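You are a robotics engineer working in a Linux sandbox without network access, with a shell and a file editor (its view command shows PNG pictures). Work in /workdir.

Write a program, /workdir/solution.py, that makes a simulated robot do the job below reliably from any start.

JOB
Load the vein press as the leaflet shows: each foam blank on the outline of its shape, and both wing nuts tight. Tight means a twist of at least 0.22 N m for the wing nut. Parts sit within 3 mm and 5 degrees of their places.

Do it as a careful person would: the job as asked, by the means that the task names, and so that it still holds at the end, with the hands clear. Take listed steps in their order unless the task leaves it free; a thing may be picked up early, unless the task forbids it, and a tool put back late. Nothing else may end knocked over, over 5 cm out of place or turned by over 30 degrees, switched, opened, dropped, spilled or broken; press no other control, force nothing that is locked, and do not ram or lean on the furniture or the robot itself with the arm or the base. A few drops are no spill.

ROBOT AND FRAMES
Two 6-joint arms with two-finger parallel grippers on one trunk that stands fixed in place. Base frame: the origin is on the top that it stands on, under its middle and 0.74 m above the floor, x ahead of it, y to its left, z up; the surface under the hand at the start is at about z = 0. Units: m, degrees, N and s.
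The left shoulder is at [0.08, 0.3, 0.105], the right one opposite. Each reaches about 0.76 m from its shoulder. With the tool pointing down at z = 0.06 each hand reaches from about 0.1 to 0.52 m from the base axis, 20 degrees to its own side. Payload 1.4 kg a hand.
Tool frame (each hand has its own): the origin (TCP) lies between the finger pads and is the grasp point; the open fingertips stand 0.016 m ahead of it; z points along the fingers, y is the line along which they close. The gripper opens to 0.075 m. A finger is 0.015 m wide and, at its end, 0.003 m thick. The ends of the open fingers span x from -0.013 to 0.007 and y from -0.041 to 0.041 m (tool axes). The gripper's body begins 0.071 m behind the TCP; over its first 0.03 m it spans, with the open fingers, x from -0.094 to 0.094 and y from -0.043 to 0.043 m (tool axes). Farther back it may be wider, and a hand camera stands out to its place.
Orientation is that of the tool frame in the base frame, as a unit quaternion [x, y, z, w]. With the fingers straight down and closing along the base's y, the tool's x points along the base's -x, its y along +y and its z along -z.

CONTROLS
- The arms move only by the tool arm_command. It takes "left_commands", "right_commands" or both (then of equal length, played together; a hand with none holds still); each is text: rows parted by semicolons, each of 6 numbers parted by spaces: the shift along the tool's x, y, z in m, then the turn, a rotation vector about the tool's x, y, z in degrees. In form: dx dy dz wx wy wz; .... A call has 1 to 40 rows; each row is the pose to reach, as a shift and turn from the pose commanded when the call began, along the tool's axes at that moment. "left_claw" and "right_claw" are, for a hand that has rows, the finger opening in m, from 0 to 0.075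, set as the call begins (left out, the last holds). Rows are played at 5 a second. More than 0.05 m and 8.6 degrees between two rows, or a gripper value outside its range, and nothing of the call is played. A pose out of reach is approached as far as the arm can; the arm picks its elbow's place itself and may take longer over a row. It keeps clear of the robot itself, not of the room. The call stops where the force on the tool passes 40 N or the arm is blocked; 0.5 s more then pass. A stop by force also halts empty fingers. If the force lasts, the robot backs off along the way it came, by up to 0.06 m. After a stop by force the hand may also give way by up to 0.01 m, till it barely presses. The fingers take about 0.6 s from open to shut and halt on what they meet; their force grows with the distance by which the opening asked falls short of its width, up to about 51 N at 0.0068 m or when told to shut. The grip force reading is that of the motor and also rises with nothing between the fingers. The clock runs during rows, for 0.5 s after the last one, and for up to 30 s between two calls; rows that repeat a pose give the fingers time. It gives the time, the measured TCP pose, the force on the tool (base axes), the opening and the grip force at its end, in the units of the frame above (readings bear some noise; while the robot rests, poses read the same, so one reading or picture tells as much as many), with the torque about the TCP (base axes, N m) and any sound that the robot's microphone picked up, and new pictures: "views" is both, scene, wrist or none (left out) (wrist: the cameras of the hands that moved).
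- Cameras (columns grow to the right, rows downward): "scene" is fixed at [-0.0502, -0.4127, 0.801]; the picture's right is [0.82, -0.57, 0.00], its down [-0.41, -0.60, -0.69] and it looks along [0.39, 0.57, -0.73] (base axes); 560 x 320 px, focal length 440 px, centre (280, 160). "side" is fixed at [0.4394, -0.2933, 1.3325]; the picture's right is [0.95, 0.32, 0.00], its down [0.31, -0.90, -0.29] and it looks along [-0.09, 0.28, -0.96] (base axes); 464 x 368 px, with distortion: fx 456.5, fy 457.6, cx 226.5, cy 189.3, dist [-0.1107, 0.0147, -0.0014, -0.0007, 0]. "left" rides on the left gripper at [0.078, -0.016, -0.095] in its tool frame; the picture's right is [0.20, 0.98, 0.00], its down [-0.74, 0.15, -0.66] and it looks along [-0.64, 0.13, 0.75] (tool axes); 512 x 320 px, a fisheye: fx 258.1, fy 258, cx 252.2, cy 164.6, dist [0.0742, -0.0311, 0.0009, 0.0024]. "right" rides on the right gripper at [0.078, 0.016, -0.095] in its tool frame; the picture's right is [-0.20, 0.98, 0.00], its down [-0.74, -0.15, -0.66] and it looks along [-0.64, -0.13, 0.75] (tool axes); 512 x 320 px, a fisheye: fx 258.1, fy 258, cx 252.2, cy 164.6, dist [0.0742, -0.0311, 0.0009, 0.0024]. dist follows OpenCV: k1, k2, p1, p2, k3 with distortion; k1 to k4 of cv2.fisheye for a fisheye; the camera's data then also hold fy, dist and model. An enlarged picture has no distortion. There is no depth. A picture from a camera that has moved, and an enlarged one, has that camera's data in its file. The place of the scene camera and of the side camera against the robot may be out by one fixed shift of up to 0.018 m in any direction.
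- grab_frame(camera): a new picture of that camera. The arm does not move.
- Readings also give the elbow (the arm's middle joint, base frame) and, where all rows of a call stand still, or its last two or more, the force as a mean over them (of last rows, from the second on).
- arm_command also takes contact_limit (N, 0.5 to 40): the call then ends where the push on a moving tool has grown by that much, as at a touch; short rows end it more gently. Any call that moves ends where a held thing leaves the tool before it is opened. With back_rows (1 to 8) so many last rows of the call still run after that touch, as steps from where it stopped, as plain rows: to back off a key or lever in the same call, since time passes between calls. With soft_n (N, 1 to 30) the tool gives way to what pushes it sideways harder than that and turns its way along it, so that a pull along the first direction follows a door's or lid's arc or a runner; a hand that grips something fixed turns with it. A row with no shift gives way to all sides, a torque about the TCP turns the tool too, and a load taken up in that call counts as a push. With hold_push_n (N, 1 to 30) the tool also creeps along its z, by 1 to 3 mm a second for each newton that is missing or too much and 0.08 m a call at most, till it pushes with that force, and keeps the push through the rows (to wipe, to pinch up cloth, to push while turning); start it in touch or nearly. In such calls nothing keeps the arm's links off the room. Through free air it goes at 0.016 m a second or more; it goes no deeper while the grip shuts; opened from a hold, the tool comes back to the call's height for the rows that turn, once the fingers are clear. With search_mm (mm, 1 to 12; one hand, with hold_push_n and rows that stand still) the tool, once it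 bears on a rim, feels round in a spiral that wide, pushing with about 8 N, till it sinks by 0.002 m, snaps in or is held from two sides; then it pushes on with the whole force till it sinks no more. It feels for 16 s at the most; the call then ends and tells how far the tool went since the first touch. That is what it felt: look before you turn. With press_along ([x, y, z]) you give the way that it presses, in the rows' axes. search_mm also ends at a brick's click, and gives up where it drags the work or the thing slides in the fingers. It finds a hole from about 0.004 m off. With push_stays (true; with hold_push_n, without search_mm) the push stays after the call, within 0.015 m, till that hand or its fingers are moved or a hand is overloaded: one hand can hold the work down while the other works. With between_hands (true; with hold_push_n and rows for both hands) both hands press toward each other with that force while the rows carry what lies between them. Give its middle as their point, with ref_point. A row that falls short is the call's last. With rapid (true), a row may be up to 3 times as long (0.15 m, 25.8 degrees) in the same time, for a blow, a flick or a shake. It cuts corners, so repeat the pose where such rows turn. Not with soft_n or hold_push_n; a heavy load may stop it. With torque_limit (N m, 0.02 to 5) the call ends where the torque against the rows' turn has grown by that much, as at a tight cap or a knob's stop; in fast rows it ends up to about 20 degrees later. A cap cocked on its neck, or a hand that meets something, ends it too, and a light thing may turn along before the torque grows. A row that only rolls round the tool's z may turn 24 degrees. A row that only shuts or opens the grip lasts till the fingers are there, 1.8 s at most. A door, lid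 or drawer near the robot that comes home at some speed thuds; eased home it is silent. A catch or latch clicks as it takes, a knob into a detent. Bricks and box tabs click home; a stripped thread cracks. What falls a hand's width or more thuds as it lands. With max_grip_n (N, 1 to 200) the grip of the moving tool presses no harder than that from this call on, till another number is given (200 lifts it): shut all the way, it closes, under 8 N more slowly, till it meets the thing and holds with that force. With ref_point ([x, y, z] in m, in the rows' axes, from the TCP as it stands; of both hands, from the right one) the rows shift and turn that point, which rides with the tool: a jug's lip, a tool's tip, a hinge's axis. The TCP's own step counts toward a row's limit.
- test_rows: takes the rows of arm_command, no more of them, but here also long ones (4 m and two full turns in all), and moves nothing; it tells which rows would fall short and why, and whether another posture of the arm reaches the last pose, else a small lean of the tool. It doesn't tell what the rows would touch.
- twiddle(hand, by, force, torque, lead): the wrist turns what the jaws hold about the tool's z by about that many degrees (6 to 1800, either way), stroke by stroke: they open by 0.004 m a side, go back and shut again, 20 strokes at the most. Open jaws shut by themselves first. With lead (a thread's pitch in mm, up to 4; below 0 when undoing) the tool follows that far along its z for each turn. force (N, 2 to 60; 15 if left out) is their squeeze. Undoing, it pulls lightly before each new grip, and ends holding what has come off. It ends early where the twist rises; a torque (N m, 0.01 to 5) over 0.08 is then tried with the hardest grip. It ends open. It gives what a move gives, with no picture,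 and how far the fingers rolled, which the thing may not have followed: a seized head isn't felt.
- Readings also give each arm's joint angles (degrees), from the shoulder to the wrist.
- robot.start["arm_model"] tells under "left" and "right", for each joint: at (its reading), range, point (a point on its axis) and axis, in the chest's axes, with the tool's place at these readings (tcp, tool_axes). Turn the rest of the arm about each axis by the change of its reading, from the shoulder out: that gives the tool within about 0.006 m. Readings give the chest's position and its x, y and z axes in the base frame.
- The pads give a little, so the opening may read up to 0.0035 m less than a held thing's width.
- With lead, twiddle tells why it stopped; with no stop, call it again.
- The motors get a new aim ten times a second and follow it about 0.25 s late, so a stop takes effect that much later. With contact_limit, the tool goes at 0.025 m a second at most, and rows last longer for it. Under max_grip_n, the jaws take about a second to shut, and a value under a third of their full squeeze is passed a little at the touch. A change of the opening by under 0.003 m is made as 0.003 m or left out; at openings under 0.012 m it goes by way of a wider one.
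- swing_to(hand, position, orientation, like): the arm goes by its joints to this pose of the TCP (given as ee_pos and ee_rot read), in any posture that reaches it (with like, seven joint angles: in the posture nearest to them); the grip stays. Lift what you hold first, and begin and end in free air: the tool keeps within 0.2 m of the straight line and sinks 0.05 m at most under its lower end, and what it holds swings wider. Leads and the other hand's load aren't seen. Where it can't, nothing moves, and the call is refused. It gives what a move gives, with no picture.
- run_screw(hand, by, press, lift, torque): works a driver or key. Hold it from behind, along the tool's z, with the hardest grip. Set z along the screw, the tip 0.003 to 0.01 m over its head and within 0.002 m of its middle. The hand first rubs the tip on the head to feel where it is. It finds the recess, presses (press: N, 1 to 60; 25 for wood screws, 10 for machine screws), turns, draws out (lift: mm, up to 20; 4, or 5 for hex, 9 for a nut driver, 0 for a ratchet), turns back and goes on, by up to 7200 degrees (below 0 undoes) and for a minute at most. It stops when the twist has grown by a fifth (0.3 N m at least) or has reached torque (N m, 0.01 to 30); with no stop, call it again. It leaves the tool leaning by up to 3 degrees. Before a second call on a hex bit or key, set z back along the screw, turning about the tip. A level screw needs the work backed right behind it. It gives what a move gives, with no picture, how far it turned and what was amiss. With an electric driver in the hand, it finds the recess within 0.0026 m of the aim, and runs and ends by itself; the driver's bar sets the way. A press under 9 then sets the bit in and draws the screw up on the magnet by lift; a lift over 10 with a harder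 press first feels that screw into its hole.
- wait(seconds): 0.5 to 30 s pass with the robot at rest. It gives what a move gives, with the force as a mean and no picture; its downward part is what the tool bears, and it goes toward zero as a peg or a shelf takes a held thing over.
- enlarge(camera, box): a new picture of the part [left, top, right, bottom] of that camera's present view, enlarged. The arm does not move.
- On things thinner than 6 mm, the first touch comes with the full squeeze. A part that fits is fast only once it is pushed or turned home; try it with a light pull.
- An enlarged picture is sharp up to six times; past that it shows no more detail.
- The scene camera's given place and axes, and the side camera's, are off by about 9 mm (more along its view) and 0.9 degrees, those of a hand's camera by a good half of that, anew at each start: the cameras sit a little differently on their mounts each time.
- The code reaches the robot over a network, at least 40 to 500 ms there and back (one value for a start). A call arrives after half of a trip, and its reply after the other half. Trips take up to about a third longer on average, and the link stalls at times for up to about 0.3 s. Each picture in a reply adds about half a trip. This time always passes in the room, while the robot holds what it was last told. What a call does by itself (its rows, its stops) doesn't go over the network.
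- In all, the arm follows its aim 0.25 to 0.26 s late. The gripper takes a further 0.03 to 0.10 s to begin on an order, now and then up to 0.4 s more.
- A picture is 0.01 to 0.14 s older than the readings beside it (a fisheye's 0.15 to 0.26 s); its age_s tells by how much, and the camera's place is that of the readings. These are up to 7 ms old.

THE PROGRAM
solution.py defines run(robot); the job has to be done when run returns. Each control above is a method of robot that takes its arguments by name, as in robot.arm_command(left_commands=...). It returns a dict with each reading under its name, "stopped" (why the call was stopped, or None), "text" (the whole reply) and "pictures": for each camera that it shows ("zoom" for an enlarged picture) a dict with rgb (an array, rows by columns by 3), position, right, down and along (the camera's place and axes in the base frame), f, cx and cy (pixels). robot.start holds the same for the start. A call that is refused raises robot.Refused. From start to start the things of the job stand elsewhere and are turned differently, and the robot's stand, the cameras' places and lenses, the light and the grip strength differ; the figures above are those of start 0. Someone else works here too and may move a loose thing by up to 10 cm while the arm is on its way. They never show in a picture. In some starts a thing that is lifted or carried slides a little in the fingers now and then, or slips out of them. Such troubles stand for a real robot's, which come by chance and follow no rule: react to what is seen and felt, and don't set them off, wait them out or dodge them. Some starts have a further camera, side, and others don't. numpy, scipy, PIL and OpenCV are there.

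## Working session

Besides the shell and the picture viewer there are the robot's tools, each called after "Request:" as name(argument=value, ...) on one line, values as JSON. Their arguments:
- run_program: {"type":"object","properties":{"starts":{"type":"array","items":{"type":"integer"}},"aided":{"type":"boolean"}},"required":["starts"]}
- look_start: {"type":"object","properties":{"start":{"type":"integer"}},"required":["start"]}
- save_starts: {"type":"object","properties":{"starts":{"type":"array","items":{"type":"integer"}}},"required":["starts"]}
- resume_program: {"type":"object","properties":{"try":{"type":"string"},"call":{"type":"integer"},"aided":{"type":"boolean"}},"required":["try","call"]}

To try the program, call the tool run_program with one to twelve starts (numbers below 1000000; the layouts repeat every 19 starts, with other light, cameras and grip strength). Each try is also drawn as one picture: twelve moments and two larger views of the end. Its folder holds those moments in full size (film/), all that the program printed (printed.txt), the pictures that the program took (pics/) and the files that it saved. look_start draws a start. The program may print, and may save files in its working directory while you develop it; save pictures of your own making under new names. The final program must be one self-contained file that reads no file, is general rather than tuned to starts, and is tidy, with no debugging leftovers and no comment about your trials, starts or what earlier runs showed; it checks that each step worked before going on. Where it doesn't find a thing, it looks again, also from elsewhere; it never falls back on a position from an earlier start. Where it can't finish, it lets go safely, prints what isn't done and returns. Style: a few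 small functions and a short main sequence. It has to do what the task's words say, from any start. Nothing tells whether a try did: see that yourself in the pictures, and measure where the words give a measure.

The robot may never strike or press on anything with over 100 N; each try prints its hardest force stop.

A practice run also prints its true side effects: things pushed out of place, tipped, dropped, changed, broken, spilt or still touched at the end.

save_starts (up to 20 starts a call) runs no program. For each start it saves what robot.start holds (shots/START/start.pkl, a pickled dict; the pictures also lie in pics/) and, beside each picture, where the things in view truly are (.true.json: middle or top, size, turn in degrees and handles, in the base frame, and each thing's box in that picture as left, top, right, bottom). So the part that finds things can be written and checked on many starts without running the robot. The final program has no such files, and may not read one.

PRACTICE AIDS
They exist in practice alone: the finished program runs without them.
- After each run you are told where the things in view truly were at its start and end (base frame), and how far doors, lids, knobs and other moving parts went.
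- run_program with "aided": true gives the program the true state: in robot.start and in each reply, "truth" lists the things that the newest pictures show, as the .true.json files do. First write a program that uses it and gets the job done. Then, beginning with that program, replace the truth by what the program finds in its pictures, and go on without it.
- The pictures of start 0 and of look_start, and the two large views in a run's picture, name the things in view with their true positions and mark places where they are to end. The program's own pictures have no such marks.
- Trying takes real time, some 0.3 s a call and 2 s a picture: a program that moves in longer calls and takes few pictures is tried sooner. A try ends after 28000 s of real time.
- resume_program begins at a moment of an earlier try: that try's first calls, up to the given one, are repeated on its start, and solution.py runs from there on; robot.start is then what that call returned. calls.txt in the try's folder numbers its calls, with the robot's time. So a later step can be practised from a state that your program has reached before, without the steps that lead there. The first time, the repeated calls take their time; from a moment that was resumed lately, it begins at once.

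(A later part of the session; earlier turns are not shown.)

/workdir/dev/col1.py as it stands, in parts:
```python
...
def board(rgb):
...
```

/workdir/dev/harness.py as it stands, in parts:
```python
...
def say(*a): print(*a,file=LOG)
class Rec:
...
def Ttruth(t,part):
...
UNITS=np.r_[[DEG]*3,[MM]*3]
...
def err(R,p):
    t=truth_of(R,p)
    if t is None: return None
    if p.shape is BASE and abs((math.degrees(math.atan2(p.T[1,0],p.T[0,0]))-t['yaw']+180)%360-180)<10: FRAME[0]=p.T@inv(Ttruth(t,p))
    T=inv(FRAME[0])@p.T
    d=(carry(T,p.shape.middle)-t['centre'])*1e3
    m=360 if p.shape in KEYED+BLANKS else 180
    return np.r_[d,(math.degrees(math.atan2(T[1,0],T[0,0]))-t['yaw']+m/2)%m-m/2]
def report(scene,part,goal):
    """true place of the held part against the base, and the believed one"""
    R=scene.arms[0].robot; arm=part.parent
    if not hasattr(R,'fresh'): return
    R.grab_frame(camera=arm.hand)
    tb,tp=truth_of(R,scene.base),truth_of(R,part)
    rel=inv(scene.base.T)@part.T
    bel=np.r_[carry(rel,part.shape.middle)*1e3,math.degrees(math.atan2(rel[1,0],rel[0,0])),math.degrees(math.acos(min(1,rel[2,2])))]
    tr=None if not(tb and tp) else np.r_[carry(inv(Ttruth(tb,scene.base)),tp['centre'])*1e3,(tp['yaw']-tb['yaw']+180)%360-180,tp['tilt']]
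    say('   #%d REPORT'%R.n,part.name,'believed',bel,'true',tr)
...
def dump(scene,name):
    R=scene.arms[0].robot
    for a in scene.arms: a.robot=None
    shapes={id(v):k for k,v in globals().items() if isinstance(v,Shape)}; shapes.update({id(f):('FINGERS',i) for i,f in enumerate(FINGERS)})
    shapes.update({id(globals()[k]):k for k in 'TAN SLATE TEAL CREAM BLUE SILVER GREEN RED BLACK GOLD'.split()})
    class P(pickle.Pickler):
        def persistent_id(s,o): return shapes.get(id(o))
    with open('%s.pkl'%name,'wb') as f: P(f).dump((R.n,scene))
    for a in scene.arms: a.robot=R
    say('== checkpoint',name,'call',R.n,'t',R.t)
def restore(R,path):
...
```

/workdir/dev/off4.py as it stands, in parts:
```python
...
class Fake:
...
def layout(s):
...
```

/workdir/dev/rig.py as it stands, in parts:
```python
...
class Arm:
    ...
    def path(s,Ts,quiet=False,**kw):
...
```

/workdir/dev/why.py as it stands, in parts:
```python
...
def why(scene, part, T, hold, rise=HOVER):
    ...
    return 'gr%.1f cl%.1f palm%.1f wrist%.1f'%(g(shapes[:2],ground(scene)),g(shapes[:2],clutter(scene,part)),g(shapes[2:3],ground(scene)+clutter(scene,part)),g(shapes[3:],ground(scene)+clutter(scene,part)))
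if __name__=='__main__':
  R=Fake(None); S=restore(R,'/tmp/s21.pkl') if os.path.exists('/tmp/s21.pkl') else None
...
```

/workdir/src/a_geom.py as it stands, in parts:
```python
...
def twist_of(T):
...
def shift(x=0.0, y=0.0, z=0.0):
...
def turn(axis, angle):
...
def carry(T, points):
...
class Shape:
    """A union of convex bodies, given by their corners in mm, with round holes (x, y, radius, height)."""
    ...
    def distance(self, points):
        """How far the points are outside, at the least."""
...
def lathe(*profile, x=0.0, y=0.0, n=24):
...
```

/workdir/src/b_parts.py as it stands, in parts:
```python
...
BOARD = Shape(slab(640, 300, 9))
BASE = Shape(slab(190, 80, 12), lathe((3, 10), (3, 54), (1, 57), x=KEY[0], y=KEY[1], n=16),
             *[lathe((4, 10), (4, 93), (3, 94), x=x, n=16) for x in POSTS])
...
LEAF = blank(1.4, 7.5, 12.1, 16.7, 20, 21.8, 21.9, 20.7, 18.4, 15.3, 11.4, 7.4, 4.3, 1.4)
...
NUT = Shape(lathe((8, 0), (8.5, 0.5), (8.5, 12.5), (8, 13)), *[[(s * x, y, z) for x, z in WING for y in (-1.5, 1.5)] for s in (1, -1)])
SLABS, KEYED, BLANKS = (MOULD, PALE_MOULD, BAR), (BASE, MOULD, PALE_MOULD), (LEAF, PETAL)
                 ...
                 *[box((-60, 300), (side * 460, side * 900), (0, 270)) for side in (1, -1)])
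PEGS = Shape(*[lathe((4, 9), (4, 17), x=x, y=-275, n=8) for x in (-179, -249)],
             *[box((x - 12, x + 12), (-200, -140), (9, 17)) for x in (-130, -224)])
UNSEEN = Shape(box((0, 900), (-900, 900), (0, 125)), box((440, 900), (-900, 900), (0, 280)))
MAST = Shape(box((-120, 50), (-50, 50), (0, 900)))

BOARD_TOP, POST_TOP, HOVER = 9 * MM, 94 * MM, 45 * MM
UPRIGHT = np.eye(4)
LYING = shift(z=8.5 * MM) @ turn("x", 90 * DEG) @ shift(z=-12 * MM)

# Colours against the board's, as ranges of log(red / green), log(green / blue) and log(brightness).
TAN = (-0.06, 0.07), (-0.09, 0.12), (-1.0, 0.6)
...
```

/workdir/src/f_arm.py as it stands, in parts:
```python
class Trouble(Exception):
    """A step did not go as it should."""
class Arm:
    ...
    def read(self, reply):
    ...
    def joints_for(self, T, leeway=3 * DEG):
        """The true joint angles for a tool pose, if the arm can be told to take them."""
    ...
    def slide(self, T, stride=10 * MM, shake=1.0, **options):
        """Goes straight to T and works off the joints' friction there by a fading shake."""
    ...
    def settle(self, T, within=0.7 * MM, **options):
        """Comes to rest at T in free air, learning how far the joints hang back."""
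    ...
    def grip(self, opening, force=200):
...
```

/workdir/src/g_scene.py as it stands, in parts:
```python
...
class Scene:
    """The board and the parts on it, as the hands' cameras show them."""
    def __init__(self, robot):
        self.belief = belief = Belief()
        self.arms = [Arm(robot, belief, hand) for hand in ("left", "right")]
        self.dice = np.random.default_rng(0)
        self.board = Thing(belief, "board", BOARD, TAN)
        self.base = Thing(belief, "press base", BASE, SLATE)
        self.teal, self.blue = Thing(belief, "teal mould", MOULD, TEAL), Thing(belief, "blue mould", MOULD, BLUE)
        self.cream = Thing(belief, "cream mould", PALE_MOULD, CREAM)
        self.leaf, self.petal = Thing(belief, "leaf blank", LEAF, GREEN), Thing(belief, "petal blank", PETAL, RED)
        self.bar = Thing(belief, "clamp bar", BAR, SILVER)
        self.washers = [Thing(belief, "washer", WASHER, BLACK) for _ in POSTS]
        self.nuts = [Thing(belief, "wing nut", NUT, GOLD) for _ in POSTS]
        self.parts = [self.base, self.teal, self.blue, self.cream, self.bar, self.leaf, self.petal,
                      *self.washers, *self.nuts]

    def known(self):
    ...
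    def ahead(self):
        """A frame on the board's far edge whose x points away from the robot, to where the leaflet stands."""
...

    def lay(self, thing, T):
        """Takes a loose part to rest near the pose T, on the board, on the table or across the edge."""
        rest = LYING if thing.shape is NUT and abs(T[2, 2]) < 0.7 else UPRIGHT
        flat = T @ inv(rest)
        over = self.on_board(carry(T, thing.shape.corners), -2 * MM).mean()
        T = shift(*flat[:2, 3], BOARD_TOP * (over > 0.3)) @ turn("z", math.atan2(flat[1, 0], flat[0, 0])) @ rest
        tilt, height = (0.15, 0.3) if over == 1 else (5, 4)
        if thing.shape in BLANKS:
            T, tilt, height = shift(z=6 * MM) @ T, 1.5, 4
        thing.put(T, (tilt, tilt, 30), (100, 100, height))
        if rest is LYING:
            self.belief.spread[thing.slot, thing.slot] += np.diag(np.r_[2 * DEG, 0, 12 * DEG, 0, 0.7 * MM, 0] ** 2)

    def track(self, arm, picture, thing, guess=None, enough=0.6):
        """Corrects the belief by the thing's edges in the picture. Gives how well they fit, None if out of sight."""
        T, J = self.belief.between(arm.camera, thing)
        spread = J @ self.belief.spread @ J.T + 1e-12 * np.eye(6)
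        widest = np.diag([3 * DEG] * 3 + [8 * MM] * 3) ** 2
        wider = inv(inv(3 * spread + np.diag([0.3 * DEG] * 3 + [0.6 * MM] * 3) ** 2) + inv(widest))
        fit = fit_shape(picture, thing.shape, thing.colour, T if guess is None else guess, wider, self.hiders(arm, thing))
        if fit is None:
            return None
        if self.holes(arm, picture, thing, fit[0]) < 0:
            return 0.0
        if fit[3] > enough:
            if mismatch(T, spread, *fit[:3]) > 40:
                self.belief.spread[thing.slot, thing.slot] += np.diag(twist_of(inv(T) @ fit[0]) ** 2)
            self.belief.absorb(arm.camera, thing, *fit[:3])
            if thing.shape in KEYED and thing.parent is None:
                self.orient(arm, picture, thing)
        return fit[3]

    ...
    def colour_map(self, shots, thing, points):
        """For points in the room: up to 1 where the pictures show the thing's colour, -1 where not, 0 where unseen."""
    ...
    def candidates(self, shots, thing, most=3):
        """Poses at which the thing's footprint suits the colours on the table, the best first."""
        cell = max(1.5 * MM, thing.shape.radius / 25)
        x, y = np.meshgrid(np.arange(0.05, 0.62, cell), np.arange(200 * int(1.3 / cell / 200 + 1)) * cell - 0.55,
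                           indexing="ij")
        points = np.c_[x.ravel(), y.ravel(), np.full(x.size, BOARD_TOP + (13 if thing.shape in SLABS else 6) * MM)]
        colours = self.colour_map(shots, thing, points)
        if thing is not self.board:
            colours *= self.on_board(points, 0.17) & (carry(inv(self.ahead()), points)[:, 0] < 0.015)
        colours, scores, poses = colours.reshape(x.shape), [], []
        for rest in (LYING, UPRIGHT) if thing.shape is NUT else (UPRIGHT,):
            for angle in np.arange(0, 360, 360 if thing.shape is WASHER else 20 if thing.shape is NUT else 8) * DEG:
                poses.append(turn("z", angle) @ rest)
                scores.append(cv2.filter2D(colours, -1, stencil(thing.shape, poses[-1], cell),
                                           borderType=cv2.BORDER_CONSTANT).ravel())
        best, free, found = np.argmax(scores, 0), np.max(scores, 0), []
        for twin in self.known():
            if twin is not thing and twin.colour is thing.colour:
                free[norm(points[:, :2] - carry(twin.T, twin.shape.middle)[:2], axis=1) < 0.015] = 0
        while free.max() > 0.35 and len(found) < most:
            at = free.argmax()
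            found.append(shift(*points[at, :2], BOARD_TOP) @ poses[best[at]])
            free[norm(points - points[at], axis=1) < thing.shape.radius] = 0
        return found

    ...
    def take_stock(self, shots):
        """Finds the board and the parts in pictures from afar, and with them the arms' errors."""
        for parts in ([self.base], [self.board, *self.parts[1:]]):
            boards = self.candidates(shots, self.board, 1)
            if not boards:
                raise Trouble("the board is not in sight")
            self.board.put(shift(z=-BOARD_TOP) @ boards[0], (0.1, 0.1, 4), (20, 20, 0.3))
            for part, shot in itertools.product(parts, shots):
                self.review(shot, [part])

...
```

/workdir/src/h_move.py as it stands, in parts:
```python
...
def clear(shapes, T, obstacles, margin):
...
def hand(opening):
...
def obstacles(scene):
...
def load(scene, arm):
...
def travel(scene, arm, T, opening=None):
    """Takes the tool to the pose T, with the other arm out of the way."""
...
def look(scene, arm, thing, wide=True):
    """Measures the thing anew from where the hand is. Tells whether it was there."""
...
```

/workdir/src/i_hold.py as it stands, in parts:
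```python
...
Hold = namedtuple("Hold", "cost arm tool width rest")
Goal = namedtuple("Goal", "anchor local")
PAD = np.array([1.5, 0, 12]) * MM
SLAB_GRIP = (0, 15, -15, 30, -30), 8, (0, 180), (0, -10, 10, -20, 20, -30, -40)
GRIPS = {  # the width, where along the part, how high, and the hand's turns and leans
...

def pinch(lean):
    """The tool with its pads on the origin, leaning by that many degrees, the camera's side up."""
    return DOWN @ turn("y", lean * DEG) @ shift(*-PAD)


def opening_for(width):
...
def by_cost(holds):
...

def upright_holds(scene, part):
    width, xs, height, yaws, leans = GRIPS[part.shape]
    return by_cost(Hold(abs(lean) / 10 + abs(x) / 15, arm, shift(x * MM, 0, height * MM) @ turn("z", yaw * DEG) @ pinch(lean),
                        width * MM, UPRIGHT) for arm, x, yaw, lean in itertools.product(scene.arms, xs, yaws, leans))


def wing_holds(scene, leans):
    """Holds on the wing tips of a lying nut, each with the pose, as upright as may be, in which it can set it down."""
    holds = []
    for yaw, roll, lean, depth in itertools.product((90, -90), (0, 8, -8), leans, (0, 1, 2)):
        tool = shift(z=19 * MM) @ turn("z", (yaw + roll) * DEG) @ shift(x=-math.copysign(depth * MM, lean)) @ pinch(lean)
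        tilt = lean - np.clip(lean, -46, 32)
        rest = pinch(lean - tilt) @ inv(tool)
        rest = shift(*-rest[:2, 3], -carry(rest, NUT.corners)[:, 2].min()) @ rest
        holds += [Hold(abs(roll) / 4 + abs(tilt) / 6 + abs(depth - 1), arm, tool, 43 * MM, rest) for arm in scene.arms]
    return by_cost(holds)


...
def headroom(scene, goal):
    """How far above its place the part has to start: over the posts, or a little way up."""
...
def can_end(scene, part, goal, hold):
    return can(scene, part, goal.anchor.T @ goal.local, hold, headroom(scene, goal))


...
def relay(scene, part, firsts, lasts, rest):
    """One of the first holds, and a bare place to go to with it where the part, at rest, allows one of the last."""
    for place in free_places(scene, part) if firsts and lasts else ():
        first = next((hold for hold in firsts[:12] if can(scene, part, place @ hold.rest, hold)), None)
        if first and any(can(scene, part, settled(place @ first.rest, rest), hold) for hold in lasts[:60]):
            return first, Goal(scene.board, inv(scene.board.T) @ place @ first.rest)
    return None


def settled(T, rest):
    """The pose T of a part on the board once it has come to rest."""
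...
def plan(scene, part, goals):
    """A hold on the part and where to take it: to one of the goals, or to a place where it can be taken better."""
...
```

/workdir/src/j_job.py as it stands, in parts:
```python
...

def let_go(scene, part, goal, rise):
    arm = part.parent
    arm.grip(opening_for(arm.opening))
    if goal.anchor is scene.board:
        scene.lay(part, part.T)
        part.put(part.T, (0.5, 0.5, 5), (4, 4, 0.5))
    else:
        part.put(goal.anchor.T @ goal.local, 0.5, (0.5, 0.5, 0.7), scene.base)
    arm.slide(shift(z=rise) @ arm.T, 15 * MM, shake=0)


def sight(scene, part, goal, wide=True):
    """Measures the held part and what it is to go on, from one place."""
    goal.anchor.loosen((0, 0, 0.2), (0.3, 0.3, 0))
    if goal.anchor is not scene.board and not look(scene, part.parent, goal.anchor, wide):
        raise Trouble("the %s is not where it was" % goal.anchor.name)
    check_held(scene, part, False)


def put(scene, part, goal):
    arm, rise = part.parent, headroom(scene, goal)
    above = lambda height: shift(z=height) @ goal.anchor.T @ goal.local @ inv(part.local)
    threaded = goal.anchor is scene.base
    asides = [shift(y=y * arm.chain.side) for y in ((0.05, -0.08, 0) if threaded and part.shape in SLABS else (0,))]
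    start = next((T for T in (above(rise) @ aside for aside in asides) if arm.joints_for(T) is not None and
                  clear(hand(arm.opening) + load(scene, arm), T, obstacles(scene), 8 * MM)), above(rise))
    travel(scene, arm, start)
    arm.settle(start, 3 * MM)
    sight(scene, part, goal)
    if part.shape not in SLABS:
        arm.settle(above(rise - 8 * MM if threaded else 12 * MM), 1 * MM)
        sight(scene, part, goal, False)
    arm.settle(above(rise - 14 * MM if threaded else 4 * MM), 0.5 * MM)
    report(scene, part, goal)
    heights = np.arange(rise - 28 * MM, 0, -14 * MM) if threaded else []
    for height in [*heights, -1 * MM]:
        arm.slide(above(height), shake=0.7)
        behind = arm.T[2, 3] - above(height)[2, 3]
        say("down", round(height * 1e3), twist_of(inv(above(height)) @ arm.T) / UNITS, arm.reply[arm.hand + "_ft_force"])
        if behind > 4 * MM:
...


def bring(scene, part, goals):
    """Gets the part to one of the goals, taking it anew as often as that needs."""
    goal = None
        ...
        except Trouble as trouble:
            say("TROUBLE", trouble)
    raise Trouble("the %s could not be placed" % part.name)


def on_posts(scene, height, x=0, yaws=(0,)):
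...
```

```bash
cd /workdir; python3 - <<'E'
s=open('src/i_hold.py').read()
a=s.index('SLAB_GRIP ='); b=s.index('def pinch')
s=s[:a]+'''SLAB_GRIP = (0, 15, -15, 30, -30), (3,), (0,), (0, -10, 10, -20, 20, -30, -40)
BLANK_GRIP = (-1.5, 0), (0, 12, -12, 24, -24), (0, -10, 10, -20, 20, -30)
GRIPS = {  # the width, then choices of the place along the part, the fingertips' height, the hand's turn and its lean
    MOULD: (56, *SLAB_GRIP), PALE_MOULD: (56, *SLAB_GRIP), BAR: (32, *SLAB_GRIP),
    LEAF: (44, (-7,), *BLANK_GRIP), PETAL: (48, (14,), *BLANK_GRIP),
    WASHER: (22, (0,), (2,), range(0, 180, 20), (0, -15, 15, -30)),
    NUT: (17, (0,), (4,), (0,), (0, -15, 15, -30))}


'''+s[b:]
a=s.index('def upright_holds'); b=s.index('def wing_holds')
s=s[:a]+'''def upright_holds(scene, part):
    width, *choices = GRIPS[part.shape]
    holds = []
    for x, height, yaw, lean, flip in itertools.product(*choices, (0, 180)):
        tips = carry(pinch(lean), FINGERS[0].corners)[:, 2].min()
        tool = shift(x * MM, 0, height * MM - tips) @ turn("z", (yaw + flip) * DEG) @ pinch(lean)
        cost = abs(lean) / 10 + abs(x - choices[0][0]) / 15 + height - choices[1][0] + abs(yaw) / 10 * (part.shape in BLANKS)
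        holds += [Hold(cost, arm, tool, width * MM, shift(z=max(0, -height * MM))) for arm in scene.arms]
    return by_cost(holds)


'''+s[b:]
s=s.replace("goal.anchor.T @ goal.local, hold, headroom","goal.anchor.T @ goal.local @ hold.rest, hold, headroom")
s=s.replace("first = next((hold for hold in firsts[:12]","first = next((hold for hold in firsts[:20]")
open('src/i_hold.py','w').write(s)
E
cd dev; cat > plans.py <<'E'
from why import *
def world(s):
    R=Fake(pickle.load(open(f'/workdir/shots/{s}/start.pkl','rb'))); S=Scene(R); th=layout(s)
    ext=json.load(open('/workdir/dev/extra.json')).get(str(s),[]) if os.path.exists('/workdir/dev/extra.json') else []
    for p in [S.board]+S.parts:
        key=p.name.split()[-1 if p.name in('press base','board') else 0]
        t=[t for t in th if key in t['name'] and 'leaflet' not in t['name'] and 'yaw' in t and (key not in('blue',) or 'mould' in t['name'])][0]; th.remove(t)
        T=Ttruth(t,p)
        if p is S.board: T[2,3]=0
        if p.shape is NUT and t['tilt']>45:
            T=shift(*t['centre'])@turn('z',t['yaw']*DEG)@turn('x',90*DEG)@shift(z=-12*MM)
            if t['centre'][2]<.012:
                c=[T@turn('z',a*DEG) for a in (17,-17)]; T=shift(z=.0005)@max(c,key=lambda T:gap(NUT,T,BOARD,S.board.T))
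        elif p is not S.board and p.shape not in BLANKS: T[2,3]=.009*(t['centre'][2]>p.shape.middle[2]+.004)
        elif p.shape in BLANKS: T[2,3]=.017
        p.put(T,0,0)
    return S
def jobs(S):
    yield S.teal,on_posts(S,14)
    yield S.leaf,[Goal(S.teal,shift(z=14*MM))]
    yield S.cream,on_posts(S,31)
    yield S.petal,[Goal(S.cream,shift(z=14*MM))]
    yield S.blue,on_posts(S,48)
    yield S.bar,on_posts(S,62,0,(0,180))
    for w,x in zip(sorted(S.washers,key=lambda w:-w.T[1,3]),POSTS): yield w,on_posts(S,76,x,range(0,360,20))
    for w,x in zip(sorted(S.nuts,key=lambda w:-w.T[1,3]),POSTS): yield w,on_posts(S,92,x,range(0,360,20))
if __name__=='__main__':
  for s in map(int,sys.argv[1:]):
    S=world(s); o=[]; t0=time.time()
    for p,gs in jobs(S):
        w=p.name[:4]+':'
        for k in range(5):
            try: h,g=plan(S,p,gs)
            except Trouble: w+='FAIL'; p.put(gs[0].anchor.T@gs[0].local,0,0,S.base); break
            w+='%s%.1f'%(h.arm.hand[0],h.cost); T=g.anchor.T@g.local
            if g.anchor is S.board: p.put(settled(T,LYING if T[2,2]<.5 else UPRIGHT),0,0); w+='>'
            else: p.put(T,0,0,S.base); break
        o.append(w)
    print(s,' '.join(o),'%.0fs'%(time.time()-t0),flush=True)
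E
python3 plans.py 0 1 2 3 4 5 6 7 8 9 > /tmp/a.txt & python3 plans.py 10 11 12 13 14 15 16 17 18 > /tmp/b.txt; wait; cat /tmp/a.txt /tmp/b.txt
```

```text
0 teal:l1.0 leaf:l2.2 crea:l0.0 peta:l1.0 blue:l0.0 clam:l0.0 wash:l0.0 wash:l1.5 wing:FAIL wing:r7.3>l0.0 4s
1 teal:l1.0 leaf:l2.2 crea:l0.0 peta:l1.0 blue:l2.0 clam:l0.0 wash:l0.0 wash:r1.5 wing:r3.7>l0.0 wing:r2.7>l0.0 4s
2 teal:l1.0 leaf:l0.0 crea:l0.0 peta:l0.0 blue:l0.0 clam:l0.0 wash:l0.0 wash:l1.5 wing:r5.3>l0.0 wing:r0.0>r2.7>l0.0 4s
3 teal:l1.0 leaf:l1.2 crea:l0.0 peta:l1.2 blue:l0.0 clam:l0.0 wash:l0.0 wash:l0.0 wing:FAIL wing:r4.3>l3.0 4s
4 teal:l1.0 leaf:l0.0 crea:l0.0 peta:l0.0 blue:l0.0 clam:l0.0 wash:l1.5 wash:l1.5 wing:l2.7>l0.0 wing:r2.3>l0.0 4s
5 teal:l1.0 leaf:l2.2 crea:l0.0 peta:l1.0 blue:l0.0 clam:l0.0 wash:l0.0 wash:r1.5 wing:FAIL wing:FAIL 4s
6 teal:l1.0 leaf:l0.0 crea:l0.0 peta:l0.0 blue:l0.0 clam:l0.0 wash:l0.0 wash:l0.0 wing:r1.0>r2.7>l0.0 wing:r2.3>l1.5 5s
7 teal:l1.0 leaf:l0.0 crea:l0.0 peta:l0.0 blue:l0.0 clam:l0.0 wash:l0.0 wash:l0.0 wing:l4.3>l0.0 wing:FAIL 5s
8 teal:l1.0 leaf:l0.0 crea:l0.0 peta:l0.0 blue:l0.0 clam:l0.0 wash:l0.0 wash:l0.0 wing:r0.0>r2.7>l0.0 wing:r0.0>r2.7>l0.0 5s
9 teal:l1.0 leaf:l2.2 crea:l0.0 peta:l1.0 blue:l0.0 clam:l0.0 wash:l0.0 wash:r1.5 wing:r1.0>r2.7>l0.0 wing:r0.0>r2.7>l0.0 5s
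10 teal:l1.0 leaf:l2.2 crea:l0.0 peta:l1.0 blue:l0.0 clam:l0.0 wash:l1.5 wash:r1.5 wing:l2.7>l1.5 wing:r5.3>l0.0 4s
11 teal:l1.0 leaf:l2.2 crea:l0.0 peta:l1.0 blue:l2.0 clam:l0.0 wash:l0.0 wash:l0.0 wing:l2.7>l1.5 wing:r1.0>r2.7>l0.0 5s
12 teal:l1.0 leaf:l0.0 crea:l0.0 peta:l0.0 blue:l0.0 clam:l0.0 wash:l0.0 wash:l0.0 wing:FAIL wing:l3.3>l0.0 4s
13 teal:l1.0 leaf:r1.0 crea:l1.0 peta:r1.0 blue:l1.0 clam:l2.0 wash:l0.0 wash:r0.0 wing:r2.7>l0.0 wing:r5.3>r0.0 5s
14 teal:l1.0 leaf:l2.2 crea:l0.0 peta:l1.0 blue:l0.0 clam:l0.0 wash:l0.0 wash:l1.5 wing:r1.0>r2.7>l0.0 wing:r1.0>r2.7>l0.0 5s
15 teal:l1.0 leaf:l0.0 crea:l0.0 peta:l0.0 blue:l0.0 clam:l0.0 wash:l0.0 wash:l1.5 wing:l2.7>l0.0 wing:r2.7>l0.0 4s
16 teal:l1.0 leaf:l0.0 crea:l0.0 peta:l0.0 blue:l0.0 clam:l0.0 wash:l0.0 wash:l1.5 wing:l5.3>l0.0 wing:r2.7>l0.0 4s
17 teal:l1.0 leaf:l2.2 crea:l0.0 peta:l1.0 blue:l0.0 clam:l0.0 wash:l0.0 wash:r1.5 wing:r2.0>l2.7>l1.5 wing:r5.3>l0.0 5s
18 teal:l1.0 leaf:l1.0>l2.7 crea:l0.0 peta:r5.4 blue:l0.0 clam:l0.0 wash:l0.0 wash:l3.0 wing:l0.0>r2.7>l0.0 wing:r3.3>l0.0 4s
```

```bash
cd /workdir; cat > solution.py <<'E'
import sys; sys.path.insert(0,'/workdir/dev')
from harness import *
def run(robot):
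    R=Rec(robot); scene=restore(R,'/workdir/runs/013_start19/teal.pkl')
    try:
        scene.teal.local=shift(z=14*MM)
        bring(scene,scene.leaf,[Goal(scene.teal,shift(z=14*MM))]); dump(scene,'leaf')
        bring(scene,scene.cream,on_posts(scene,31)); dump(scene,'cream')
        bring(scene,scene.petal,[Goal(scene.cream,shift(z=14*MM))]); dump(scene,'petal')
    except Exception: say(traceback.format_exc())
E
```

```text
(no output)
```

Request:
resume_program(try="013_start19", call=67, aided=true)

```text
start 19: the program ran to its end; ended at 388 s after 102 calls; force stops 0; side effects: none; picture: runs/015_start19/film.png
truly, at the start (base frame, m): press base middle [0.33, 0.1, 0.056], turned -90.0 degrees; teal mould middle [0.355, 0.315, 0.016], turned -90.0 degrees; foam leaf blank middle [0.363, -0.071, 0.019], turned -90.0 degrees; cream mould middle [0.45, 0.315, 0.016], turned -90.0 degrees; foam petal blank middle [0.275, -0.07, 0.019], turned -90.0 degrees; blue mould middle [0.216, 0.399, 0.016], turned 117.0 degrees; clamp bar middle [0.455, 0.1, 0.016], turned -90.0 degrees; thick washer middle [0.418, -0.064, 0.014], turned -152.0 degrees; thick washer middle [0.43, -0.016, 0.014], turned -139.0 degrees; wing nut middle [0.351, -0.188, 0.018], turned 83.0 degrees; wing nut middle [0.192, 0.04, 0.008], turned 115.0 degrees; red plug middle [0.376, -0.409, 0.007], turned -90.0 degrees; red plug middle [0.376, -0.481, 0.007], turned -90.0 degrees; press work board middle [0.35, 0.1, 0.009], turned -90.0 degrees; red lead middle [0.267, -0.445, 0.003]; vein press leaflet middle [0.605, 0.137, 0.133], turned -90.0 degrees
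truly, at the end (base frame, m): press base middle [0.33, 0.1, 0.056], turned -90.0 degrees; teal mould middle [0.329, 0.1, 0.03], turned -90.0 degrees; foam leaf blank middle [0.329, 0.097, 0.039], turned -90.0 degrees; cream mould middle [0.45, 0.315, 0.016], turned -90.0 degrees; foam petal blank middle [0.275, -0.07, 0.019], turned -90.0 degrees; blue mould middle [0.216, 0.399, 0.016], turned 117.0 degrees; clamp bar middle [0.455, 0.1, 0.016], turned -90.0 degrees; thick washer middle [0.418, -0.064, 0.014], turned -152.0 degrees; thick washer middle [0.43, -0.016, 0.014], turned -139.0 degrees; wing nut middle [0.352, -0.186, 0.017], turned 83.0 degrees; wing nut middle [0.192, 0.04, 0.008], turned 115.0 degrees; red lead middle [0.267, -0.445, 0.003]; red plug middle [0.376, -0.409, 0.007], turned -90.0 degrees; vein press leaflet middle [0.605, 0.137, 0.133], turned -90.0 degrees; red plug middle [0.376, -0.481, 0.007], turned -90.0 degrees; press work board middle [0.35, 0.1, 0.009], turned -90.0 degrees
```

```bash
cd /workdir/runs/015*; cut -c1-130 log.txt | head -120
```

```text
plan leaf blank left 2.2 [ 17.8 169.1  -1.6  -7.6   0.1  15.5] teal mould
   #70 l zoom leaf blank q1.00 moved [-0.2  0.1  0.  -0.1  0.   0.4] err [2.6 3.  1.5 0.6]
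   #72 l zoom leaf blank q1.00 moved [-0.1 -0.1  0.1 -0.4  0.1  0.3] err [2.5 3.1 1.6 0.6]
gripped 0.0447 5.8 [ 0.  -0.   0.  -1.8 -0.2 -0.6]
  # 78 arm_command stopped in row 5 (left hand): the held thing left the tool; the commanded pose is now the measured one 
TROUBLE stopped in row 5 (left hand): the held thing left the tool; the commanded pose is now the measured one
   #83 l zoom teal mould q1.00 moved [ 0.   0.2 -0.   0.2  0.1  0.5] err [0.2 3.3 0.1 0.7]
   #84 l zoom teal mould q1.00 moved [ 0.  -0.3  0.   0.1  0.   0.3] err [0.2 3.3 0.1 0.7]
TROUBLE the leaf blank is not in the hand
plan leaf blank left 2.2 [ 17.8 169.1  -1.6  -7.6   0.1  15.5] teal mould
   #99 l zoom leaf blank q0.99 moved [ 0.2  0.   0.  -0.1  0.1  0.3] err [ 1.6  4.7 -0.4  0.2]
   #101 l zoom leaf blank q0.99 moved [ 0.1  0.   0.  -0.   0.2  0.2] err [ 1.6  4.7 -0.4  0.2]
gripped 0.0449 6.5 [ 0.1  0.3 -0.   0.3 -0.7  0.6]
   #109 l zoom leaf blank q0.99 moved [-0.3 -0.2  0.   0.   0.1  0.2] err [2.3 5.4 0.2 0.2]
   #113 l zoom teal mould q1.00 moved [ 0.   0.1  0.  -0.4  0.1  0.4] err [ 0.5  3.4 -0.1  0.8]
   #114 l zoom teal mould q1.00 moved [-0.  -0.2  0.   0.1  0.   0.2] err [ 0.5  3.4 -0.   0.8]
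   #115 l zoom leaf blank q0.99 moved [-0.2  0.1  0.  -0.   0.   0.1] err [2.7 4.7 1.2 0.6]
   #117 l zoom teal mould q0.96 moved [-0.  -0.1  0.   1.2  0.4  0.2] err [ 0.7  3.1 -0.1  0.9]
   #118 l zoom teal mould q1.00 moved [-0.2  0.1 -0.  -0.  -0.1 -0.1] err [ 0.8  3.  -0.1  0.9]
   #119 l zoom leaf blank q0.95 moved [-0.2 -0.3  0.1  0.   0.  -0.1] err [3.2 4.6 0.5 0.5]
   #124 REPORT leaf blank believed [ 0.   1.7 33.4  0.5  0.3] true [ 1.  0. 33.  0.  0.]
down -1 [-0.6 -0.1 -0.1 -0.8  0.7 -4.3] [1.1, 0.8, 2.9]
TROUBLE the leaf blank does not go down
   #130 l zoom teal mould q1.00 moved [ 0.1  0.1 -0.  -0.8  0.1  0.5] err [ 0.7  3.  -0.1  0.8]
   #131 l zoom teal mould q1.00 moved [-0.  -0.1  0.1  0.   0.1  0.2] err [ 0.8  3.  -0.1  0.9]
   #132 l zoom leaf blank q0.98 moved [ 0.1  0.3 -0.1  0.  -0.   0. ] err [3.7 4.1 0.9 1.1]
   #134 l zoom teal mould q0.95 moved [ 0.  -0.1 -0.1  1.5 -0.4  0.1] err [ 0.7  2.6 -0.1  0.9]
   #135 l zoom teal mould q1.00 moved [-0.   0.1 -0.  -0.  -0.  -0.1] err [ 0.7  2.6 -0.1  0.9]
   #136 l zoom leaf blank q0.99 moved [-0.2 -0.2  0.1 -0.2 -0.  -0. ] err [3.4 4.3 0.5 1. ]
   #141 REPORT leaf blank believed [-1.  -0.6 33.4  0.3  0.4] true [ 1. -4. 33.  0.  0.]
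down -1 [-0.2 -0.  -0.1 -0.8  0.  -4.4] [0.4, -0.9, 1.5]
TROUBLE the leaf blank does not go down
   #147 l zoom teal mould q1.00 moved [ 0.   0.1 -0.  -1.2  0.   0.4] err [ 0.7  2.7 -0.2  0.9]
   #148 l zoom teal mould q0.92 moved [-0.  -0.1 -0.   0.  -0.   0.1] err [ 0.7  2.8 -0.2  0.9]
   #149 l zoom leaf blank q1.00 moved [ -1.6   1.1 -10.2   2.7  -1.8  -1.6] err [2.7 3.7 1.2 0.7]
   #152 l zoom teal mould q0.98 moved [ 0.  -0.2  0.   1.1  0.1  0.2] err [ 0.7  2.5 -0.2  0.9]
   #153 l zoom teal mould q1.00 moved [ 0.1  0.1  0.  -0.   0.  -0.1] err [ 0.7  2.5 -0.2  1. ]
   #154 l zoom leaf blank q1.00 moved [ 0.3 -0.1 -0.2  0.1 -0.  -0. ] err [2.5 4.8 1.2 0.9]
   #159 REPORT leaf blank believed [ 1.7  0.1 34.3  0.3  0.3] true [ 2. -2. 34.  0.  0.]
down -1 [-0.2 -0.5  0.1 -0.9  1.5 -3.6] [-1.4, 1.9, 0.7]
   #161 REPORT leaf blank believed [ 0.7  1.5 32.1  0.3  0.8] true [ 3. -1. 31.  0.  1.]
   #165 l zoom leaf blank q1.00 moved [ 0.1  0.1 -0.3 -0.2 -0.1  0.9] err [ 1.9  5.4 -0.4  0.9]
== checkpoint leaf call 165 t 377.6
plan cream mould left 0.0 [  0.  180.    0.    1.5   0.   19. ] press base
   #167 l wide cream mould q0.89 moved [ -1.    1.7 179.6  -1.9  -1.1  -7.5] err [-0.1  8.5  0.7  1.3]
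   #168 l zoom cream mould q0.69 moved [-0.  0. -0. -0.  0.  0.] err [-0.1  8.6  0.7  1.3]
   #169 l zoom cream mould q0.98 moved [-0.7 -0.  -0.  -0.6 -0.2 -0.5] err [-0.5  8.7  0.2  1.3]
TROUBLE the cream mould needs another hold
TROUBLE no way to take the cream mould
TROUBLE no way to take the cream mould
TROUBLE no way to take the cream mould
TROUBLE no way to take the cream mould
TROUBLE no way to take the cream mould
TROUBLE no way to take the cream mould
TROUBLE no way to take the cream mould
Traceback (most recent call last):
  File "solution.py", line 8, in run
    bring(scene,scene.cream,on_posts(scene,31)); dump(scene,'cream')
    ~~~~~^^^^^^^^^^^^^^^^^^^^^^^^^^^^^^^^^^^^^^
  File "/workdir/src/j_job.py", line 102, in bring
    raise Trouble("the %s could not be placed" % part.name)
harness.Trouble: the cream mould could not be placed
```

```bash
cd /workdir/runs/015*; python3 ../../dev/mont.py 3 1 ov/0072.jpg ov/0109.jpg ov/0134.jpg ov/0135.jpg ov/0136.jpg ov/0165.jpg; ls film pics | head -30 | tr '\n' ' '
```

```text
film: 00_162s.png 01_173s.png 02_195s.png 03_210s.png 04_226s.png 05_257s.png 06_274s.png 07_307s.png 08_326s.png 09_344s.png 10_386s.png 11_388s.png  pics: 090_left.json 090_left.png 091_zoom.json 091_zoom.png 094_zoom.json 094_zoom.png 106_left.json 106_left.png 107_zoom.json 107_zoom.png 108_zoom.json 108_zoom.png 111_left.json 111_left.png 113_left.json 
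```

View /tmp/v.png

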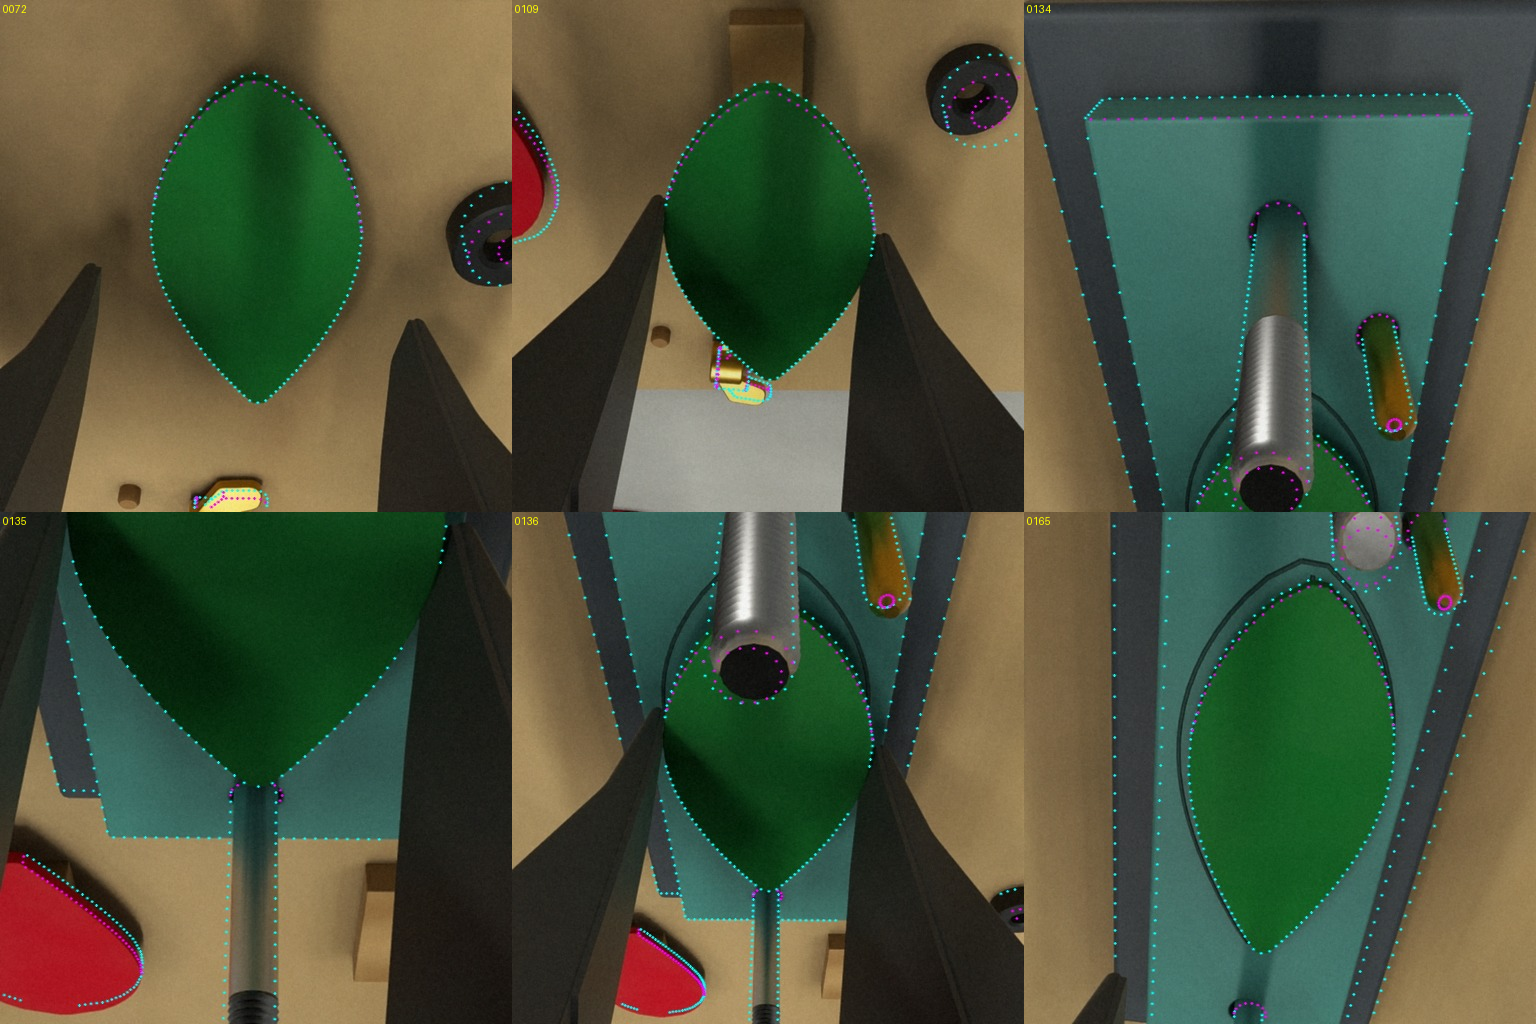

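```bash
cd /workdir; python3 - <<'E'
s=open('src/g_scene.py').read()
a=s.index('    def lay('); b=s.index('    def track(')
s=s[:a]+'''    def level(self, points, but=None):
        """The height of what lies under the points: the table, the board, a blank's stand or the press."""
        layers = [(BOARD, self.board.T, BOARD_TOP), (STANDS, self.ahead(), STAND_TOP)]
        if self.base.local is not None and but is not self.base:
            layers += [(BASE, self.base.T, self.base.T[2, 3] + 12 * MM)] + [
                (part.shape, part.T, part.T[2, 3] + 14 * MM) for part in self.known()
                if part.parent is self.base and part.shape in SLABS and part is not but]
        heights = np.zeros(len(points))
        for shape, T, top in layers:
            within = shape.distance(carry(inv(T), np.c_[points[:, :2], np.full(len(points), top - 2 * MM)])) < 0
            heights[within] = np.maximum(heights[within], top)
        return heights

    def lay(self, thing, T):
        """Takes a loose part to rest near the pose T: flat on what is under it, or roughly so if that is uneven."""
        rest = UPRIGHT if thing.shape is not NUT or T[2, 2] > 0.7 else LYING if T[2, 2] > -0.7 else UPSIDE_DOWN
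        flat = T @ inv(rest)
        middle = carry(T, thing.shape.middle)
        around = carry(T, thing.shape.corners) - middle
        under = self.level(middle + around * (0.2 if thing.shape in BLANKS else 1.05), thing)
        T = shift(*flat[:2, 3], np.quantile(under, 0.6)) @ turn("z", math.atan2(flat[1, 0], flat[0, 0])) @ rest
        tilt, height = (0.15, 0.3) if np.ptp(under) == 0 else (5, 4)
        thing.put(T, (tilt, tilt, 30), (100, 100, height))
        if rest is LYING:
            self.belief.spread[thing.slot, thing.slot] += np.diag(np.r_[2 * DEG, 0, 12 * DEG, 0, 0.7 * MM, 0] ** 2)

'''+s[b:]
s=s.replace('''        points = np.c_[x.ravel(), y.ravel(), np.full(x.size, BOARD_TOP + (13 if thing.shape in SLABS else 6) * MM)]
        colours = self.colour_map(shots, thing, points)
''','''        points = np.c_[x.ravel(), y.ravel(), np.zeros(x.size)]
        if thing is not self.board:
            points[:, 2] = BOARD_TOP if thing.shape.radius > 0.08 else self.level(points, thing)
        colours = self.colour_map(shots, thing, points + [0, 0, min(thing.shape.corners[:, 2].max(), 12 * MM)])
''')
s=s.replace("found.append(shift(*points[at, :2], BOARD_TOP) @ poses[best[at]])","found.append(shift(*points[at]) @ poses[best[at]])")
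s=s.replace("free[norm(points - points[at], axis=1) < thing.shape.radius] = 0","free[norm((points - points[at])[:, :2], axis=1) < thing.shape.radius] = 0")
s=s.replace("self.board.put(shift(z=-BOARD_TOP) @ boards[0],","self.board.put(boards[0],")
open('src/g_scene.py','w').write(s)
s=open('src/b_parts.py').read()
s=s.replace('''PEGS = Shape(*[lathe((4, 9), (4, 17), x=x, y=-275, n=8) for x in (-179, -249)],
             *[box((x - 12, x + 12), (-200, -140), (9, 17)) for x in (-130, -224)])
''','''STANDS = Shape(*[lathe((4, 9), (4, 17), x=x, y=-275, n=8) for x in (-179, -249)],
               *[box((x - 11, x + 11), (-202, -138), (9, 17)) for x in (-135, -225)])
''')
s=s.replace("BOARD_TOP, POST_TOP, HOVER = 9 * MM, 94 * MM, 45 * MM","BOARD_TOP, STAND_TOP, POST_TOP, HOVER = 9 * MM, 17 * MM, 94 * MM, 45 * MM")
s=s.replace('''@ shift(z=-12 * MM)
''','''@ shift(z=-12 * MM)
UPSIDE_DOWN = shift(z=24 * MM) @ turn("x", math.pi)
''')
open('src/b_parts.py','w').write(s)
s=open('src/h_move.py').read()
s=s.replace("(PEGS,","(STANDS,")
open('src/h_move.py','w').write(s)
s=open('src/i_hold.py').read()
s=s.replace("BLANK_GRIP = (-1.5, 0),","BLANK_GRIP = (-2.5, 0),")
open('src/i_hold.py','w').write(s)
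s=open('src/j_job.py').read()
a=s.index('def let_go('); b=s.index('def sight')
s=s[:a]+'''def let_go(scene, part, goal, rise):
    arm = part.parent
    arm.grip(opening_for(arm.opening))
    if goal.anchor is scene.board:
        scene.lay(part, part.T)
        part.put(part.T, (0.5, 0.5, 5), (4, 4, 0.5))
    elif part.shape in BLANKS:
        part.put(goal.anchor.T @ goal.local, (0.3, 0.3, 4), (3, 3, 0.3), scene.base)
    else:
        part.put(goal.anchor.T @ goal.local, 0.3, (0.4, 0.4, 1), scene.base)
    arm.slide(shift(z=rise) @ arm.T, 15 * MM, shake=0)


'''+s[b:]
a=s.index('def put('); b=s.index('def bring')
s=s[:a]+'''def target(part, goal, rise=0.0):
    """The tool's pose that holds the part so far above its goal, or the fingertips if they reach lower."""
    place = goal.anchor.T @ goal.local
    tool = place @ inv(part.local)
    tips = min(carry(tool @ at, shape.corners)[:, 2].min() for shape, at in hand(part.parent.opening)[:2])
    return shift(z=rise + max(0, carry(place, part.shape.corners)[:, 2].min() - tips)) @ tool


def approach(scene, part, goal, rise):
    """Brings the part over its goal; a slab goes to one side, where it leaves the posts in view."""
    arm, over = part.parent, target(part, goal, rise)
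    asides = (0.05, -0.08) if goal.anchor is scene.base and part.shape in SLABS else ()
    start = next((T for T in (over @ shift(y=y * arm.chain.side) for y in asides) if arm.joints_for(T) is not None
                  and clear(hand(arm.opening) + load(scene, arm), T, obstacles(scene), 8 * MM)), over)
    travel(scene, arm, start)
    arm.settle(start, 3 * MM)
    sight(scene, part, goal)


def set_down(scene, part, goal):
    arm, rise = part.parent, headroom(scene, goal)
    approach(scene, part, goal, rise)
    arm.settle(target(part, goal, 10 * MM), 1 * MM)
    sight(scene, part, goal, False)
    arm.settle(target(part, goal, 2 * MM), 0.7 * MM, shake=0.8)
    report(scene, part, goal)
    arm.slide(target(part, goal), shake=0.5)
    report(scene, part, goal)
    let_go(scene, part, goal, rise)


def thread(scene, part, goal):
    """Lowers the part over the posts, a little at a time."""
    arm, rise = part.parent, headroom(scene, goal)
    approach(scene, part, goal, rise)
    if part.shape not in SLABS:
        arm.settle(target(part, goal, rise - 8 * MM), 1 * MM)
        sight(scene, part, goal, False)
    arm.settle(target(part, goal, rise - 14 * MM), 0.5 * MM)
    report(scene, part, goal)
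    for height in [*np.arange(rise - 28 * MM, 4 * MM, -14 * MM), -1 * MM]:
        arm.slide(target(part, goal, height), shake=0.7)
        say("down", round(height * 1e3), twist_of(inv(target(part, goal, height)) @ arm.T) / UNITS, arm.reply[arm.hand + "_ft_force"])
        if arm.T[2, 3] - target(part, goal, max(height, 0))[2, 3] > 4 * MM:
            arm.slide(target(part, goal, rise), shake=0)
            raise Trouble("the %s does not go down" % part.name)
    report(scene, part, goal)
    let_go(scene, part, goal, rise)


def put(scene, part, goal):
    arm = part.parent
    (thread if goal.anchor is scene.base else set_down)(scene, part, goal)
    look(scene, arm, part)
    if part.shape in BLANKS:
        look(scene, arm, goal.anchor, False)
        say("placed", twist_of(inv(goal.anchor.T @ goal.local) @ part.T) / UNITS)


'''+s[b:]
s=s.replace('''            say("TROUBLE", trouble)
''','''            say("TROUBLE", trouble)
            dump(scene, "trouble%d" % scene.arms[0].robot.n)
''')
open('src/j_job.py','w').write(s)
s=open('dev/harness.py').read()
s=s.replace("""    d=(carry(T,p.shape.middle)-t['centre'])*1e3""","""    d=(carry(T,p.shape.middle+([.001,-.002,0] if p.shape is LEAF else np.zeros(3)))-t['centre'])*1e3""")
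s=s.replace("np.r_[carry(rel,part.shape.middle)*1e3","np.r_[carry(rel,part.shape.middle+([.001,-.002,0] if part.shape is LEAF else np.zeros(3)))*1e3")
s=s.replace("    for a in scene.arms: a.robot=R\n    return scene","    for a in scene.arms: a.robot=R\n    return scene")
open('dev/harness.py','w').write(s)
E
cd dev; cat > t1.py <<'E'
from why import *
R=Fake(None); S=restore(R,'/workdir/runs/015_start19/leaf.pkl')
p=S.cream; g=on_posts(S,31)[0]
for flip in (0,1):
  p.local=p.local@turn('z',math.pi)
  for h in upright_holds(S,p)[:6]:
    if h.arm.hand=='left': print(p.name,twist_of(h.tool)/UNITS,why(S,p,p.T,h),'|',why(S,p,g.anchor.T@g.local,h,headroom(S,g)))
print(twist_of(p.T)/UNITS, np.sqrt(np.diag(S.belief.spread[p.slot,p.slot]))/UNITS,twist_of(S.board.T)/UNITS,twist_of(S.base.T)/UNITS,[a.errors/DEG for a in S.arms])
E
python3 t1.py
```

```text
cream mould [  0.  180.    0.    1.5   0.   19. ] gr1.1 cl26.8 palm35.3 wrist36.6 | gr7.8 cl52.4 palm16.0 wrist33.8
cream mould [-180.     0.     0.    -1.5    0.    19. ] gr1.1 cl25.6 palm34.7 wrist36.4 | lim[ 29.  10. 109.  61.  90. 120.]
cream mould [  0.  170.    0.   -0.6   0.   20. ] gr1.1 cl26.8 palm33.1 wrist37.0 | gr7.9 cl34.3 palm30.2 wrist34.5
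cream mould [-179.3    0.    15.7    0.6   -0.    20. ] gr1.2 cl20.5 palm32.8 wrist37.2 | lim[ 34.  15. 102.  69.  98. 125.]
cream mould [  0.  180.    0.    1.5   0.   19. ] gr1.1 cl25.6 palm34.7 wrist36.4 | gr7.8 cl52.4 palm16.0 wrist33.8
cream mould [-180.     0.     0.    -1.5    0.    19. ] gr1.1 cl26.8 palm35.3 wrist36.6 | lim[ 29.  10. 109.  61.  90. 120.]
cream mould [  0.  170.    0.   -0.6   0.   20. ] gr1.2 cl20.5 palm32.8 wrist37.2 | gr7.9 cl34.3 palm30.2 wrist34.5
cream mould [-179.3    0.    15.7    0.6   -0.    20. ] gr1.1 cl26.8 palm33.1 wrist37.0 | lim[ 34.  15. 102.  69.  98. 125.]
[-10.   -9.7  90.8 448.9 324.4  15.5] [1.1 0.9 0.6 2.3 3.  3.3] [  0.1   0.1  90.7 351.7 104.2   0.1] [ -0.1  -0.1 -89.4 330.6 102.7   9.1] [array([-0.4,  0.7, -0.7,  1.1,  0.9, -1.2, -0.1,  0. ,  0.1,  0.1, -0.1, -0. ]), array([ 1.7,  0.9, -1.9,  0.3,  3.1,  0.7,  0. , -0. ,  0. ,  0. , -0. ,  0. ])]
```

View /workdir/runs/015_start19/ov/0167.jpg

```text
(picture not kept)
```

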